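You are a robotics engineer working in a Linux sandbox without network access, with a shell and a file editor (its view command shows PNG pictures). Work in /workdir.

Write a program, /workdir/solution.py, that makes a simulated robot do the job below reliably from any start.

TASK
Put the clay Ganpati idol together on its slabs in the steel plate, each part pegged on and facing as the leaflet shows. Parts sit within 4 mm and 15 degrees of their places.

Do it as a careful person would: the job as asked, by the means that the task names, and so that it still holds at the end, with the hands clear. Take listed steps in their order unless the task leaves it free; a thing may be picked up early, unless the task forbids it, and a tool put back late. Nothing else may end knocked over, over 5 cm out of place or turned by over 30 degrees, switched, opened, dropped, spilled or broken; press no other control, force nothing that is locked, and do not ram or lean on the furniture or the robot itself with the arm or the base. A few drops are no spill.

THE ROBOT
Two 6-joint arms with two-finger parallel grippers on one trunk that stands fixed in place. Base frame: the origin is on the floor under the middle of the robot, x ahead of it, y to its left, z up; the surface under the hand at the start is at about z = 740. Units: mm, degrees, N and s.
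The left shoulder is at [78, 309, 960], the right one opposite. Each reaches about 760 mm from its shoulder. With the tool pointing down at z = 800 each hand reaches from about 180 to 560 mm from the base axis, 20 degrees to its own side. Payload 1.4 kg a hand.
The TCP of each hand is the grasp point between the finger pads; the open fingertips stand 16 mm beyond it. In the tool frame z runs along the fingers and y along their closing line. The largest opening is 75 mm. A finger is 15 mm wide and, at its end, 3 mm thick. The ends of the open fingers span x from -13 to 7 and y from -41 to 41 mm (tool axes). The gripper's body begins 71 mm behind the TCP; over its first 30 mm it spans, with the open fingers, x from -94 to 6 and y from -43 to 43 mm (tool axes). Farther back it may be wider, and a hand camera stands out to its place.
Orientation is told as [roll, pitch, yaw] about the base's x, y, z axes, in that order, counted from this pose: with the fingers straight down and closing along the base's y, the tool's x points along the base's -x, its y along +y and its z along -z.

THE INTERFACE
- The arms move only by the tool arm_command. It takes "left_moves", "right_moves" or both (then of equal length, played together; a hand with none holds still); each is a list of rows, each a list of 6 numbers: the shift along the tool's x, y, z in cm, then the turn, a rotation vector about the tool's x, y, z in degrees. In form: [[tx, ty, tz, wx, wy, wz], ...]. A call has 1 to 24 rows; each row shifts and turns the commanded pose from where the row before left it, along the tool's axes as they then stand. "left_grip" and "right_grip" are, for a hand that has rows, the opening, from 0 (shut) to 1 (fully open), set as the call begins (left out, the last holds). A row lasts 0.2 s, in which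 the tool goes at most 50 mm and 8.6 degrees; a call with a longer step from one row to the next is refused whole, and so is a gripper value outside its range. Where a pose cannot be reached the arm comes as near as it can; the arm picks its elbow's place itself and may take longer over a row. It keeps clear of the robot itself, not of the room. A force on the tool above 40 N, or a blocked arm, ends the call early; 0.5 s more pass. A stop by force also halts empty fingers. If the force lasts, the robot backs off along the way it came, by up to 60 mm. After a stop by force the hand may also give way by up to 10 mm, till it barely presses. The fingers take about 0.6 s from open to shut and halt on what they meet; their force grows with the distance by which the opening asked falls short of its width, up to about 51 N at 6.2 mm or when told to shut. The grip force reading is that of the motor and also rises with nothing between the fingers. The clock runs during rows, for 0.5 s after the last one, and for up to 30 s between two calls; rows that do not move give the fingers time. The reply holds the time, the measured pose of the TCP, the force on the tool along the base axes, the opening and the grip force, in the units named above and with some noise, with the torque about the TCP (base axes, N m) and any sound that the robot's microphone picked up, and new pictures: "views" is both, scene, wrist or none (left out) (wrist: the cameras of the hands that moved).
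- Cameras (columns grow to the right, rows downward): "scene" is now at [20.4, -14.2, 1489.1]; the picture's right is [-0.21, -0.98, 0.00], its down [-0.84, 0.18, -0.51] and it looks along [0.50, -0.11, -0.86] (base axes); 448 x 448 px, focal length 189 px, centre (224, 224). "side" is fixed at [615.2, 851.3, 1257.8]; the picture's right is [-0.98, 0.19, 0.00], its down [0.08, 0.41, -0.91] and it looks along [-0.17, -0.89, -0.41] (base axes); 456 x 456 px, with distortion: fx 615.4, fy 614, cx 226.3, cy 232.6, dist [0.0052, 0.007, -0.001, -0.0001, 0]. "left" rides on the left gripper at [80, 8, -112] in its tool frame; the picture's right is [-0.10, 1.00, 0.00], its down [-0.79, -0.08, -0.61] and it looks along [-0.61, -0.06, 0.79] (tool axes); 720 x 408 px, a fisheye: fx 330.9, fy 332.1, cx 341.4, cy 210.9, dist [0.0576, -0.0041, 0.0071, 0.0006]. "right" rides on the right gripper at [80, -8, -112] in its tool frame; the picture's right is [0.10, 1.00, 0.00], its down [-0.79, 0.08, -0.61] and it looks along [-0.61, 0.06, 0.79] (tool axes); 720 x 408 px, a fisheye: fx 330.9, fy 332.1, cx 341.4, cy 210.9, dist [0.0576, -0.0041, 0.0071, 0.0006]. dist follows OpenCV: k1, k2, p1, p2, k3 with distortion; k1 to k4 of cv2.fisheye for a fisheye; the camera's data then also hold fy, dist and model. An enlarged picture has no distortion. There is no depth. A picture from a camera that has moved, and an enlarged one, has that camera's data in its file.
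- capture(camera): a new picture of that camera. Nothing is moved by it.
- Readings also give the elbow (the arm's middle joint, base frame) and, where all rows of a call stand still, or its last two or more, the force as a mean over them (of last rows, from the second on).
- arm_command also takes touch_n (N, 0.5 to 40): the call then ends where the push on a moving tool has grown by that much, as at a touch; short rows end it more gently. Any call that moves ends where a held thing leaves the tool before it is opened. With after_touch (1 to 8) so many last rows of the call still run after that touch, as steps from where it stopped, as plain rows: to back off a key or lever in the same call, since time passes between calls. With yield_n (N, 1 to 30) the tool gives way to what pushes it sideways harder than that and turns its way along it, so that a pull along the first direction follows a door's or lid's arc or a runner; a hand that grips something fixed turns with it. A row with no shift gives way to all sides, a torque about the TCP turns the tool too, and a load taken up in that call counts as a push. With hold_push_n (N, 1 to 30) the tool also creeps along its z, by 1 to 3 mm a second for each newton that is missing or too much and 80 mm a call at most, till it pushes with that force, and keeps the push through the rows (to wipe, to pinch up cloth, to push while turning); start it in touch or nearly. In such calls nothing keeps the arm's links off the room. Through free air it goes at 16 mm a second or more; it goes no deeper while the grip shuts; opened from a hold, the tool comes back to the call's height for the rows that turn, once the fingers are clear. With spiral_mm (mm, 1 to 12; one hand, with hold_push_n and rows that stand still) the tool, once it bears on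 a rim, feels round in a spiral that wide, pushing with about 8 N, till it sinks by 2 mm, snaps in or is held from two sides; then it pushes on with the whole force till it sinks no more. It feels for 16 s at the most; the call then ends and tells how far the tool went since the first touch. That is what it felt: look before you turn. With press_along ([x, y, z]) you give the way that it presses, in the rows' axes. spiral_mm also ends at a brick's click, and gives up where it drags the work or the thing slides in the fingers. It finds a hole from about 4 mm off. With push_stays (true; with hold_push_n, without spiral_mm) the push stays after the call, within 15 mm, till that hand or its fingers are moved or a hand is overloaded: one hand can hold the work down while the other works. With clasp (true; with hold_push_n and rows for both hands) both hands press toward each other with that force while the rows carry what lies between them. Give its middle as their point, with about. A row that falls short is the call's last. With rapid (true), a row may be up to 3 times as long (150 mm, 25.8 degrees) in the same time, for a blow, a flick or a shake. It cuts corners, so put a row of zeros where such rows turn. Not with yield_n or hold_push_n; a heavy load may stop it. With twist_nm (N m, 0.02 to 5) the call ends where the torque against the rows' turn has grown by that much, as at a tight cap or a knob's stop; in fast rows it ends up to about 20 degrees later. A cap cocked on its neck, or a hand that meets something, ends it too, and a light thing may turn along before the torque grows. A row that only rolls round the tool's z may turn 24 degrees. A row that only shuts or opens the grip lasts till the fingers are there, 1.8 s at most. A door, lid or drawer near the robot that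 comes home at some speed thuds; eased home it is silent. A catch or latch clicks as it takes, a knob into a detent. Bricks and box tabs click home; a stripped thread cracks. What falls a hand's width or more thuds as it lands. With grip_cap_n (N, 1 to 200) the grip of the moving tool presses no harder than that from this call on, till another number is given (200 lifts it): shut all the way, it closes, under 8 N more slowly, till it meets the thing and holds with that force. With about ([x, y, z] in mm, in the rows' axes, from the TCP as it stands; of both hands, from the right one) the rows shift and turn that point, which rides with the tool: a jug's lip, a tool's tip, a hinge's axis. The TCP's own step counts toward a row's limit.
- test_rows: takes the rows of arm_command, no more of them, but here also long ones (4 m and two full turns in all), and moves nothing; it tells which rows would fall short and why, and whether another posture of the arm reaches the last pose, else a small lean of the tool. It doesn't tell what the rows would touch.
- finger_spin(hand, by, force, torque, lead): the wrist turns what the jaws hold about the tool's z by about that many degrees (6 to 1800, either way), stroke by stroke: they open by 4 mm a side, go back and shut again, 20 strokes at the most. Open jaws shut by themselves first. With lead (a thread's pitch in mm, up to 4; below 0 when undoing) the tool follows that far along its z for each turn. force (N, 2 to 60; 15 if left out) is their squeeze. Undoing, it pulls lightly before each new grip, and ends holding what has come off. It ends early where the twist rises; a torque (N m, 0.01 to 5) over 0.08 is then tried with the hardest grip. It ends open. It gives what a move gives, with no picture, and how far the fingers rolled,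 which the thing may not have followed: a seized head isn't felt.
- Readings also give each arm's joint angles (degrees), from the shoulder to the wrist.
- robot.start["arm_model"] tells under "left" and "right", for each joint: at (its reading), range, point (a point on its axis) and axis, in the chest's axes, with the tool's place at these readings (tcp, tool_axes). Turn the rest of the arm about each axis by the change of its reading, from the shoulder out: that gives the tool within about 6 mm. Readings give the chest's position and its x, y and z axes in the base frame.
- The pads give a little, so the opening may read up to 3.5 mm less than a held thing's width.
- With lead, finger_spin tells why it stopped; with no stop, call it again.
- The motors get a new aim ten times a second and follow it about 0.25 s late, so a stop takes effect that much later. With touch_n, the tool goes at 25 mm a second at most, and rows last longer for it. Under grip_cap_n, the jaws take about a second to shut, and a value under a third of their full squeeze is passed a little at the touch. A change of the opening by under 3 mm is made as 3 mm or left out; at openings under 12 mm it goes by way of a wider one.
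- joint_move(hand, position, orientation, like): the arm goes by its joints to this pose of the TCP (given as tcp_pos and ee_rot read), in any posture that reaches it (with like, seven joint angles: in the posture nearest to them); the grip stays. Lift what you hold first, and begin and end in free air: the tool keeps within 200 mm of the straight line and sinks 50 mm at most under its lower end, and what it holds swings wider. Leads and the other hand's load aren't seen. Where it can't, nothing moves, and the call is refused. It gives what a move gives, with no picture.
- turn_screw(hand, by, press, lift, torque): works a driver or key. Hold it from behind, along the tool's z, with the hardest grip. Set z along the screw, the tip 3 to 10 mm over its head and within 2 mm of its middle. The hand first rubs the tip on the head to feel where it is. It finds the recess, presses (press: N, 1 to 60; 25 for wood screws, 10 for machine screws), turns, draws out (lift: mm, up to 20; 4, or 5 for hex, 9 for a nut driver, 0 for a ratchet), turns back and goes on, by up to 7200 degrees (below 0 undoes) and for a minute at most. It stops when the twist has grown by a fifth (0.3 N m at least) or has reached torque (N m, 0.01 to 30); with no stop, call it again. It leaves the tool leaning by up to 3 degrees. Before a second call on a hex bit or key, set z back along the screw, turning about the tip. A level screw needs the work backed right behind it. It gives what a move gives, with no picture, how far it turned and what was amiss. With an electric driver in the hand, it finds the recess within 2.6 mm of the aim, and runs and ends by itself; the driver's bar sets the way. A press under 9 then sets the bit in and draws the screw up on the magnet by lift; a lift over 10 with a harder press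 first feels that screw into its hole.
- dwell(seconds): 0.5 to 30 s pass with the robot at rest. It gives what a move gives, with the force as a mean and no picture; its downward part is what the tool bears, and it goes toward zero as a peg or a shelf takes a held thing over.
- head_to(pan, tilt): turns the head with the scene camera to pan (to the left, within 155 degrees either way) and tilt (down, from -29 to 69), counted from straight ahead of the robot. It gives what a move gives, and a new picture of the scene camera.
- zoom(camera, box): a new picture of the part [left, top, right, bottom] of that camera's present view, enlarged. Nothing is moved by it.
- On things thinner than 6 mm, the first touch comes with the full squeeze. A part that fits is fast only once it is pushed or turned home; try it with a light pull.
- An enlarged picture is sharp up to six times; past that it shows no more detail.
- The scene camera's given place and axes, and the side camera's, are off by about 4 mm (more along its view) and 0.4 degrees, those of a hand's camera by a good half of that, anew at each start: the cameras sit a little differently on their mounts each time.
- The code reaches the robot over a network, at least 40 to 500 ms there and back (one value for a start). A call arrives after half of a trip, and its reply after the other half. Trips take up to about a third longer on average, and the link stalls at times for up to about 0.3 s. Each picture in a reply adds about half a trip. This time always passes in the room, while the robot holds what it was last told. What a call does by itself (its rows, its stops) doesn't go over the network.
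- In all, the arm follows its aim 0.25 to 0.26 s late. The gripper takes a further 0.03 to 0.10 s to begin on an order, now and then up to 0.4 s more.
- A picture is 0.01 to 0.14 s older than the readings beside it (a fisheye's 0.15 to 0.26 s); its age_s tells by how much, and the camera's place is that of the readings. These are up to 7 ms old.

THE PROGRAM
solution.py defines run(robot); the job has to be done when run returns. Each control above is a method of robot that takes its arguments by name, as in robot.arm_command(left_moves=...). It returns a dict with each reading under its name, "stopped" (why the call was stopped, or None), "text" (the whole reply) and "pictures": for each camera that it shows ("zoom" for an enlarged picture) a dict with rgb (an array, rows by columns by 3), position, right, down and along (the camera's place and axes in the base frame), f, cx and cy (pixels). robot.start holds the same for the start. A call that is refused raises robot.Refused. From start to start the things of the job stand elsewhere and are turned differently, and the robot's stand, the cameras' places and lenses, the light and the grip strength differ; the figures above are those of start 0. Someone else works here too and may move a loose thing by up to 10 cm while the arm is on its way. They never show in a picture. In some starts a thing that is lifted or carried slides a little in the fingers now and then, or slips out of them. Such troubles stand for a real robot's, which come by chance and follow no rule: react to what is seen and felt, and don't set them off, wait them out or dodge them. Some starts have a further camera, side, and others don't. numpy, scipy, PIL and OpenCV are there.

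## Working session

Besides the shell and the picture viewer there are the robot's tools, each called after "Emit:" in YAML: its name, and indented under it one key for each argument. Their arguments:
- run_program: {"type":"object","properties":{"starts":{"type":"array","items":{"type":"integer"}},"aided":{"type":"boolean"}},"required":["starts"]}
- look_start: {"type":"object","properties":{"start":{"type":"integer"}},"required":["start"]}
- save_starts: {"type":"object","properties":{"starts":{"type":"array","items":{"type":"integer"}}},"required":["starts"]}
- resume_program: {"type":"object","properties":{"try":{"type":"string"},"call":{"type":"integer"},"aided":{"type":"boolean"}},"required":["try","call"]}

Start 0 reads:
t: 0.0
left_tcp_pos: [274.8, 441.8, 959.3]
left_ee_rot: [0.8, 0.1, 0.2]
left_ft_force: [-0.4, 0.3, -0.5]
left_torque: [-0.01, -0.02, 0.03]
left_finger_gap: 75.0
left_finger_force: 0.0
left_joint angles: [-28.3, 5.0, 0.0, 104.2, 70.6, 90.7, -28.1]
left_elbow: [97.8, 319.9, 1223.0]
right_tcp_pos: [246.0, -482.5, 992.2]
right_ee_rot: [-1.1, 0.0, -0.3]
right_ft_force: [0.2, 0.1, -0.4]
right_torque: [0.0, -0.01, 0.0]
right_finger_gap: 75.0
right_finger_force: 0.0
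right_joint angles: [-38.0, 4.1, 0.0, 97.6, 77.6, 90.8, -37.7]
right_elbow: [90.9, -323.8, 1222.9]
chest position: [0.1, 0.0, 960.2]
chest axes: [[1.0, 0.0, 0.0], [0.0, 1.0, 0.0], [0.0, 0.0, 1.0]]
head pan, tilt: [-12.1, 59.4]
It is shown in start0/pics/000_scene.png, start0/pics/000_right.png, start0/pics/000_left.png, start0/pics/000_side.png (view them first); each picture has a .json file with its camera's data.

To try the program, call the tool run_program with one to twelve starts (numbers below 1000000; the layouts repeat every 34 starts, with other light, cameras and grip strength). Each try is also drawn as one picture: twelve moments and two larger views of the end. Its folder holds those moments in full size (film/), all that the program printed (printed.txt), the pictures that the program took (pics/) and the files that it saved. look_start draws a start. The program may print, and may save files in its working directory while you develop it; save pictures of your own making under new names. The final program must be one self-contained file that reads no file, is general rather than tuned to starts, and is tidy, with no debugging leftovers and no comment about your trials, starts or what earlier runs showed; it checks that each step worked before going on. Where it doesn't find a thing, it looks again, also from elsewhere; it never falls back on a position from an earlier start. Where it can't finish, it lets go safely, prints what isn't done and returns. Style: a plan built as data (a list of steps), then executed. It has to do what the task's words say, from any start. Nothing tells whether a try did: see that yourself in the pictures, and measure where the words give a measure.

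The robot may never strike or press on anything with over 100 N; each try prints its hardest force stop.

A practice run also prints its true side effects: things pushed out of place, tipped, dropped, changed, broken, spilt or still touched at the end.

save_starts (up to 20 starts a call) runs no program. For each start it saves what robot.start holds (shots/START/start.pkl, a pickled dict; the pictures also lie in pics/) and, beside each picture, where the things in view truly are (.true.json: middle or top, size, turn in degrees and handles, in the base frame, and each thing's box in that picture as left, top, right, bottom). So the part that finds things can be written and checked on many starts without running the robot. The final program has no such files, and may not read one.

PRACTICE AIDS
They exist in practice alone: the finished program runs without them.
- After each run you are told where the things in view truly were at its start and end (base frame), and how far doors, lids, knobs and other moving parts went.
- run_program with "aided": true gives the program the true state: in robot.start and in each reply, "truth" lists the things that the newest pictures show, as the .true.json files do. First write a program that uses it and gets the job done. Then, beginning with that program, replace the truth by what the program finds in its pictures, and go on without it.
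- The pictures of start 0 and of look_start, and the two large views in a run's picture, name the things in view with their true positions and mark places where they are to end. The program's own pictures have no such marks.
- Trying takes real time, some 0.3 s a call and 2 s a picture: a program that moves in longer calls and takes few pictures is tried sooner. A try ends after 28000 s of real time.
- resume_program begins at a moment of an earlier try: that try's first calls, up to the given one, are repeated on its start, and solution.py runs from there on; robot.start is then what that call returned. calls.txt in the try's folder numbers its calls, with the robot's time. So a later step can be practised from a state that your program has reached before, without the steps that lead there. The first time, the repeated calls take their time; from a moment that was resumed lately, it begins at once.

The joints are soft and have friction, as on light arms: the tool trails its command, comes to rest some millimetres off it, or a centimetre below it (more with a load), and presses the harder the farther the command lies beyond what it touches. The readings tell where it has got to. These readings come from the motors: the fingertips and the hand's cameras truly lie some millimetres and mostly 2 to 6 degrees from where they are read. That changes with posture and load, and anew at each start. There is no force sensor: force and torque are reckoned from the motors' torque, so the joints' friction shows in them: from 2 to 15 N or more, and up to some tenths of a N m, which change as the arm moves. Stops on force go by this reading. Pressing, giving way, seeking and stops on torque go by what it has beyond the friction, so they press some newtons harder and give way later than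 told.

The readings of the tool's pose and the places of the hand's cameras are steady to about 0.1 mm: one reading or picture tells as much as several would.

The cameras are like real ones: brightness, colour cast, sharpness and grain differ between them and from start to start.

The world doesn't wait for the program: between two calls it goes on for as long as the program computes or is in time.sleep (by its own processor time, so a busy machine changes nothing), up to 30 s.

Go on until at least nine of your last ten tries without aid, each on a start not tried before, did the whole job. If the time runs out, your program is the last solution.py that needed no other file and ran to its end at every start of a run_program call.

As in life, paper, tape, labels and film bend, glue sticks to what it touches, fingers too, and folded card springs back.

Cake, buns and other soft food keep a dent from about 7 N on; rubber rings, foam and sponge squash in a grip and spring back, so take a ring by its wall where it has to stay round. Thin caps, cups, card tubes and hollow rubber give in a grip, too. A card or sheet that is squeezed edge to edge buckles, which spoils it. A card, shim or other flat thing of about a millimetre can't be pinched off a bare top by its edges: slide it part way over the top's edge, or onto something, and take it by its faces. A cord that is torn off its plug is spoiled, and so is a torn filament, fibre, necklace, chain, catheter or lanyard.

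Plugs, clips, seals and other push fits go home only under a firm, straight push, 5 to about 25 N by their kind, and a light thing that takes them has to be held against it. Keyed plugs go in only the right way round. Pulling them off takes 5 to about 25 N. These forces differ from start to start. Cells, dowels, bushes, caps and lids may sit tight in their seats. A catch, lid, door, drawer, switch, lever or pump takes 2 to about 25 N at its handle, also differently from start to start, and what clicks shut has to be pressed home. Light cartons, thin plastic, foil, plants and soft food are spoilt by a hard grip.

```bash
cd /workdir; ls -laR . | head -50; for f in start0/pics/*.json; do echo $f; cat $f; echo; done; nproc; free -g; python3 -V; pip list 2>/dev/null
```

```text
.:
total 16
drwxr-xr-x  4 agent agent 4096 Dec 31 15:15 .
drwxr-xr-x 22 root  root  4096 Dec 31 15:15 ..
drwxr-xr-x  2 agent agent 4096 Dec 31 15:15 pics
drwxr-xr-x  3 agent agent 4096 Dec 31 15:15 start0

./pics:
total 8
drwxr-xr-x 2 agent agent 4096 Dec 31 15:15 .
drwxr-xr-x 4 agent agent 4096 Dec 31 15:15 ..

./start0:
total 12
drwxr-xr-x 3 agent agent 4096 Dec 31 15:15 .
drwxr-xr-x 4 agent agent 4096 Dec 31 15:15 ..
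drwxr-xr-x 2 agent agent 4096 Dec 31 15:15 pics

./start0/pics:
total 1360
drwxr-xr-x 2 agent agent   4096 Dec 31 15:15 .
drwxr-xr-x 3 agent agent   4096 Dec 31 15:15 ..
-rw-r--r-- 1 agent agent    272 Jan  1  1970 000_left.json
-rw-r--r-- 1 agent agent 369830 Jan  1  1970 000_left.png
-rw-r--r-- 1 agent agent    273 Jan  1  1970 000_right.json
-rw-r--r-- 1 agent agent 420533 Jan  1  1970 000_right.png
-rw-r--r-- 1 agent agent    191 Jan  1  1970 000_scene.json
-rw-r--r-- 1 agent agent 279118 Jan  1  1970 000_scene.png
-rw-r--r-- 1 agent agent    272 Jan  1  1970 000_side.json
-rw-r--r-- 1 agent agent 287438 Jan  1  1970 000_side.png
start0/pics/000_left.json
{"position": [195.8, 448.6, 1070.8], "right": [0.0932, 0.9956, 0.0137], "down": [0.7878, -0.0822, 0.6104], "along": [0.6088, -0.0461, -0.792], "f": 330.9, "cx": 341.4, "cy": 210.9, "fy": 332.1, "dist": [0.0576, -0.0041, 0.0071, 0.0006], "model": "fisheye", "age_s": 0.256}
start0/pics/000_right.json
{"position": [166.3, -487.6, 1103.6], "right": [-0.0932, 0.9954, -0.0183], "down": [0.7866, 0.0849, 0.6116], "along": [0.6103, 0.0427, -0.791], "f": 330.9, "cx": 341.4, "cy": 210.9, "fy": 332.1, "dist": [0.0576, -0.0041, 0.0071, 0.0006], "model": "fisheye", "age_s": 0.189}
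start0/pics/000_scene.json
{"position": [20.4, -14.2, 1489.1], "right": [-0.21, -0.9777, 0.0], "down": [-0.842, 0.1809, -0.5083], "along": [0.497, -0.1068, -0.8612], "f": 189.1, "cx": 224.0, "cy": 224.0, "age_s": 0.02}
start0/pics/000_side.json
{"position": [615.2, 851.3, 1257.8], "right": [-0.9821, 0.1886, 0.0], "down": [0.0779, 0.4056, -0.9107], "along": [-0.1718, -0.8944, -0.413], "f": 615.4, "cx": 226.3, "cy": 232.6, "fy": 614.0, "dist": [0.0052, 0.007, -0.001, -0.0001, 0], "model": "radial", "age_s": 0.044}
2
               total        used        free      shared  buff/cache   available
Mem:               3           0           3           0           0           3
Swap:              0           0           0
Python 3.13.15
```

View /workdir/start0/pics/000_scene.png

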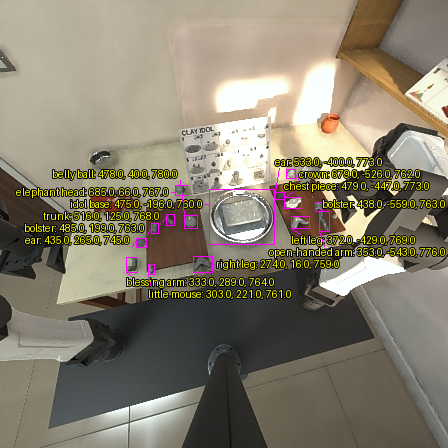

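View /workdir/start0/pics/000_right.png

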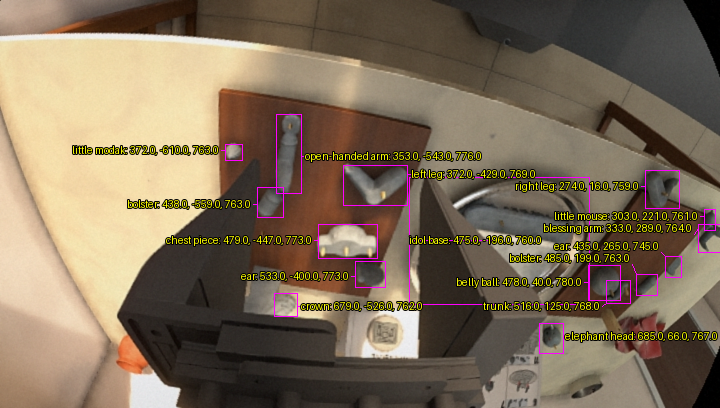

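View /workdir/start0/pics/000_left.png

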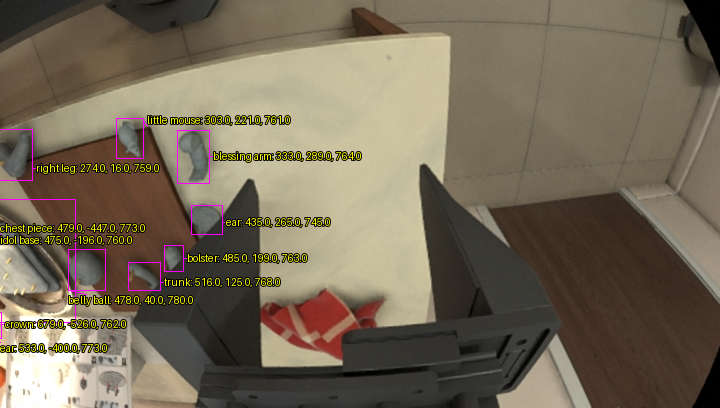

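View /workdir/start0/pics/000_side.png

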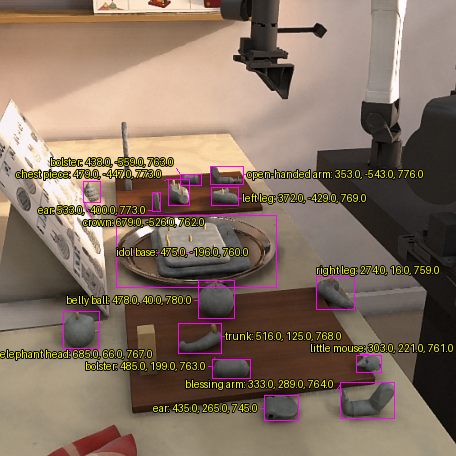

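Emit:
save_starts:
  starts: [0,1,2,3,4,5,6,7,8,9,10,11,12,13,14,15,16,17,18,19]

```text
shots/0: start.pkl, pics/000_scene.true.json, pics/000_right.true.json, pics/000_left.true.json, pics/000_side.true.json
shots/1: start.pkl, pics/000_scene.true.json, pics/000_right.true.json, pics/000_left.true.json, pics/000_side.true.json
shots/2: start.pkl, pics/000_scene.true.json, pics/000_right.true.json, pics/000_left.true.json, pics/000_side.true.json
shots/3: start.pkl, pics/000_scene.true.json, pics/000_right.true.json, pics/000_left.true.json, pics/000_side.true.json
shots/4: start.pkl, pics/000_scene.true.json, pics/000_right.true.json, pics/000_left.true.json, pics/000_side.true.json
shots/5: start.pkl, pics/000_scene.true.json, pics/000_right.true.json, pics/000_left.true.json, pics/000_side.true.json
shots/6: start.pkl, pics/000_scene.true.json, pics/000_right.true.json, pics/000_left.true.json, pics/000_side.true.json
shots/7: start.pkl, pics/000_scene.true.json, pics/000_right.true.json, pics/000_left.true.json, pics/000_side.true.json
shots/8: start.pkl, pics/000_scene.true.json, pics/000_right.true.json, pics/000_left.true.json, pics/000_side.true.json
shots/9: start.pkl, pics/000_scene.true.json, pics/000_right.true.json, pics/000_left.true.json, pics/000_side.true.json
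shots/10: start.pkl, pics/000_scene.true.json, pics/000_right.true.json, pics/000_left.true.json, pics/000_side.true.json
shots/11: start.pkl, pics/000_scene.true.json, pics/000_right.true.json, pics/000_left.true.json, pics/000_side.true.json
shots/12: start.pkl, pics/000_scene.true.json, pics/000_right.true.json, pics/000_left.true.json, pics/000_side.true.json
shots/13: start.pkl, pics/000_scene.true.json, pics/000_right.true.json, pics/000_left.true.json, pics/000_side.true.json
shots/14: start.pkl, pics/000_scene.true.json, pics/000_right.true.json, pics/000_left.true.json, pics/000_side.true.json
shots/15: start.pkl, pics/000_scene.true.json, pics/000_right.true.json, pics/000_left.true.json, pics/000_side.true.json
shots/16: start.pkl, pics/000_scene.true.json, pics/000_right.true.json, pics/000_left.true.json, pics/000_side.true.json
shots/17: start.pkl, pics/000_scene.true.json, pics/000_right.true.json, pics/000_left.true.json, pics/000_side.true.json
shots/18: start.pkl, pics/000_scene.true.json, pics/000_right.true.json, pics/000_left.true.json, pics/000_side.true.json
shots/19: start.pkl, pics/000_scene.true.json, pics/000_right.true.json, pics/000_left.true.json, pics/000_side.true.json
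```

Emit:
look_start:
  start: 1

```text
t: 0.0
left_tcp_pos: [294.0, 157.1, 1028.3]
left_ee_rot: [-0.2, 0.4, 0.0]
left_ft_force: [0.4, 0.3, -0.6]
left_torque: [-0.01, 0.0, 0.01]
left_finger_gap: 75.0
left_finger_force: 0.1
left_joint angles: [27.0, 10.1, 0.0, 82.7, 87.5, 89.7, 27.0]
left_elbow: [119.0, 270.2, 1219.8]
right_tcp_pos: [264.9, -463.0, 980.8]
right_ee_rot: [-1.1, 0.1, -0.2]
right_ft_force: [1.2, 0.1, -0.5]
right_torque: [0.06, 0.01, -0.01]
right_finger_gap: 75.0
right_finger_force: 0.1
right_joint angles: [-32.7, 5.0, 0.0, 99.2, 75.3, 91.0, -32.5]
right_elbow: [95.9, -323.0, 1223.0]
chest position: [0.1, -0.0, 960.2]
chest axes: [[1.0, 0.0, 0.0], [0.0, 1.0, 0.0], [0.0, 0.0, 1.0]]
head pan, tilt: [-10.1, 55.9]
pictures: runs/002_start1/pics/000_scene.png, runs/002_start1/pics/000_right.png, runs/002_start1/pics/000_left.png, runs/002_start1/pics/000_side.png
```

View /workdir/runs/002_start1/pics/000_scene.png

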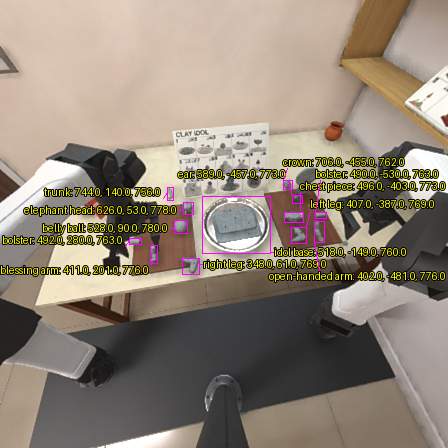

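View /workdir/runs/002_start1/pics/000_side.png

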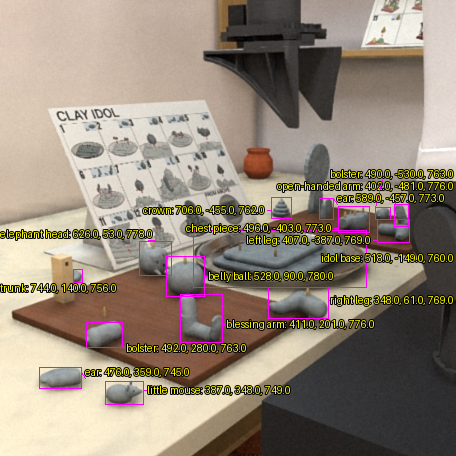

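```bash
cd /workdir; cat > solution.py <<'EOF'
import numpy as np, pickle
def run(robot):
    print(robot.start.get('truth'))
    print([k for k in dir(robot) if not k.startswith('_')])
    for box in ([170,115,275,200],[172,120,222,170],[220,120,270,170],[172,150,222,200],[220,150,270,200],[200,185,275,260],[125,180,205,280],[270,170,340,245]):
        r=robot.zoom(camera='scene',box=box)
        p=r['pictures']['zoom']
        print({k:(v.shape if k=='rgb' else v) for k,v in p.items()})
    print(r['text'])
EOF
```

```text
(no output)
```

Emit:
run_program:
  starts: [1]
  aided: true

```text
start 1: the program ran to its end; ended at 2 s after 8 calls; force stops 0; side effects: none; picture: runs/003_start1/film.png
truly, at the start (base frame, mm): idol base middle [518.0, -149.0, 760.0], turned -88.0 degrees; belly ball middle [528.0, 90.0, 780.0], turned -90.0 degrees; chest piece middle [496.0, -403.0, 773.0], turned -98.0 degrees; right leg middle [348.0, 61.0, 769.0], turned 89.0 degrees; blessing arm middle [411.0, 201.0, 776.0], turned -90.0 degrees; bolster middle [492.0, 280.0, 763.0], turned -97.0 degrees; ear middle [476.0, 359.0, 745.0], turned -39.0 degrees; left leg middle [407.0, -387.0, 769.0], turned -96.0 degrees; open-handed arm middle [402.0, -481.0, 776.0], turned -90.0 degrees; bolster middle [490.0, -530.0, 763.0], turned -86.0 degrees; ear middle [589.0, -457.0, 773.0], turned -93.0 degrees; elephant head middle [626.0, 53.0, 778.0], turned -85.0 degrees; trunk middle [744.0, 140.0, 756.0], turned 104.0 degrees; crown middle [706.0, -455.0, 762.0], turned -130.0 degrees; little modak middle [341.0, -579.0, 751.0], turned -126.0 degrees; little mouse middle [387.0, 348.0, 749.0], turned 25.0 degrees
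truly, at the end (base frame, mm): idol base middle [518.0, -149.0, 760.0], turned -88.0 degrees; belly ball middle [528.0, 90.0, 780.0], turned -90.0 degrees; chest piece middle [496.0, -403.0, 773.0], turned -98.0 degrees; right leg middle [348.0, 61.0, 769.0], turned 89.0 degrees; blessing arm middle [411.0, 201.0, 776.0], turned -90.0 degrees; bolster middle [492.0, 280.0, 763.0], turned -97.0 degrees; ear middle [476.0, 359.0, 745.0], turned -39.0 degrees; left leg middle [407.0, -387.0, 769.0], turned -96.0 degrees; open-handed arm middle [402.0, -481.0, 776.0], turned -90.0 degrees; bolster middle [490.0, -530.0, 763.0], turned -86.0 degrees; ear middle [589.0, -457.0, 773.0], turned -93.0 degrees; elephant head middle [626.0, 53.0, 778.0], turned -85.0 degrees; trunk middle [744.0, 140.0, 756.0], turned 104.0 degrees; crown middle [706.0, -455.0, 762.0], turned -130.0 degrees; little modak middle [341.0, -579.0, 751.0], turned -126.0 degrees; little mouse middle [387.0, 348.0, 749.0], turned 25.0 degrees
, 762.0], 'size': [43.0, 43.0, 44.0], 'yaw': -130.0, 'tilt': 0, 'foot_top_z': [740.0, 784.0]}, {'name': 'little modak', 'centre': [341.0, -579.0, 751.0], 'size': [19.0, 19.0, 22.0], 'yaw': -126.0, 'tilt': 0, 'foot_top_z': [740.0, 762.0]}, {'name': 'little mouse', 'centre': [387.0, 348.0, 749.0], 'size': [40.0, 18.0, 19.0], 'yaw': 25.0, 'tilt': 0, 'foot_top_z': [740.0, 759.0]}]
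['Refused', 'start']
{'position': array([  24.8,  -12.6, 1493.5]), 'right': array([-0.175 , -0.9846,  0.    ]), 'down': array([-0.8154,  0.1449, -0.5605]), 'along': array([ 0.5518, -0.0981, -0.8282]), 'f': 865.7, 'cx': 230.4, 'cy': 507.7, 'age_s': 0.139, 'rgb': (448, 448, 3)}
{'position': array([  24.8,  -12.6, 1493.5]), 'right': array([-0.175 , -0.9846,  0.    ]), 'down': array([-0.8154,  0.1449, -0.5605]), 'along': array([ 0.5518, -0.0981, -0.8282]), 'f': 1817.9, 'cx': 465.9, 'cy': 931.8, 'age_s': 0.106, 'rgb': (448, 448, 3)}
{'position': array([  24.8,  -12.6, 1493.5]), 'right': array([-0.175 , -0.9846,  0.    ]), 'down': array([-0.8154,  0.1449, -0.5605]), 'along': array([ 0.5518, -0.0981, -0.8282]), 'f': 1817.9, 'cx': 35.8, 'cy': 931.8, 'age_s': 0.107, 'rgb': (448, 448, 3)}
{'position': array([  24.8,  -12.6, 1493.5]), 'right': array([-0.175 , -0.9846,  0.    ]), 'down': array([-0.8154,  0.1449, -0.5605]), 'along': array([ 0.5518, -0.0981, -0.8282]), 'f': 1817.9, 'cx': 465.9, 'cy': 663.0, 'age_s': 0.108, 'rgb': (448, 448, 3)}
{'position': array([  24.8,  -12.6, 1493.5]), 'right': array([-0.175 , -0.9846,  0.    ]), 'down': array([-0.8154,  0.1449, -0.5605]), 'along': array([ 0.5518, -0.0981, -0.8282]), 'f': 1817.9, 'cx': 35.8, 'cy': 663.0, 'age_s': 0.108, 'rgb': (448, 448, 3)}
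{'position': array([  24.8,  -12.6, 1493.5]), 'right': array([-0.175 , -0.9846,  0.    ]), 'down': array([-0.8154,  0.1449, -0.5605]), 'along': array([ 0.5518, -0.0981, -0.8282]), 'f': 1212.0, 'cx': 143.4, 'cy': 233.0, 'age_s': 0.132, 'rgb': (448, 448, 3)}
{'position': array([  24.8,  -12.6, 1493.5]), 'right': array([-0.175 , -0.9846,  0.    ]), 'down': array([-0.8154,  0.1449, -0.5605]), 'along': array([ 0.5518, -0.0981, -0.8282]), 'f': 909.0, 'cx': 488.3, 'cy': 197.1, 'age_s': 0.133, 'rgb': (448, 448, 3)}
{'position': array([  24.8,  -12.6, 1493.5]), 'right': array([-0.175 , -0.9846,  0.    ]), 'down': array([-0.8154,  0.1449, -0.5605]), 'along': array([ 0.5518, -0.0981, -0.8282]), 'f': 1212.0, 'cx': -259.8, 'cy': 322.6, 'age_s': 0.134, 'rgb': (448, 448, 3)}
5.97 times; it has an f, cx and cy of its own
```

```bash
cd /workdir; ls -R runs/003_start1 | head -60; cat runs/003_start1/calls.txt; mkdir -p tmp; python3 -c "
from PIL import Image
import glob
fs=sorted(glob.glob('runs/003_start1/pics/*zoom*.png'));print(fs)
im=Image.new('RGB',(896*2,896*2))
for i,f in enumerate(fs[1:5]):
    im.paste(Image.open(f).resize((896,896),Image.LANCZOS),((i%2)*896,(i//2)*896))
im.save('tmp/a.png')
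im=Image.new('RGB',(896*2,896*2))
for i,f in enumerate([fs[0]]+fs[5:8]):
    im.paste(Image.open(f).resize((896,896),Image.LANCZOS),((i%2)*896,(i//2)*896))
im.save('tmp/b.png')
"
```

```text
runs/003_start1:
calls.txt
film
film.png
pics
printed.txt
solution.py

runs/003_start1/film:
00_0s.png
01_0s.png
02_0s.png
03_0s.png
04_0s.png
05_0s.png
06_2s.png
07_2s.png
08_2s.png
09_2s.png
10_2s.png
11_2s.png

runs/003_start1/pics:
000_left.json
000_left.png
000_right.json
000_right.png
000_scene.json
000_scene.png
000_side.json
000_side.png
001_zoom.json
001_zoom.png
002_zoom.json
002_zoom.png
003_zoom.json
003_zoom.png
004_zoom.json
004_zoom.png
005_zoom.json
005_zoom.png
006_zoom.json
006_zoom.png
007_zoom.json
007_zoom.png
008_zoom.json
008_zoom.png
1 0.1 s zoom
2 0.3 s zoom
3 0.5 s zoom
4 0.7 s zoom
5 0.9 s zoom
6 1.1 s zoom
7 1.3 s zoom
8 1.5 s zoom
['runs/003_start1/pics/001_zoom.png', 'runs/003_start1/pics/002_zoom.png', 'runs/003_start1/pics/003_zoom.png', 'runs/003_start1/pics/004_zoom.png', 'runs/003_start1/pics/005_zoom.png', 'runs/003_start1/pics/006_zoom.png', 'runs/003_start1/pics/007_zoom.png', 'runs/003_start1/pics/008_zoom.png']
```

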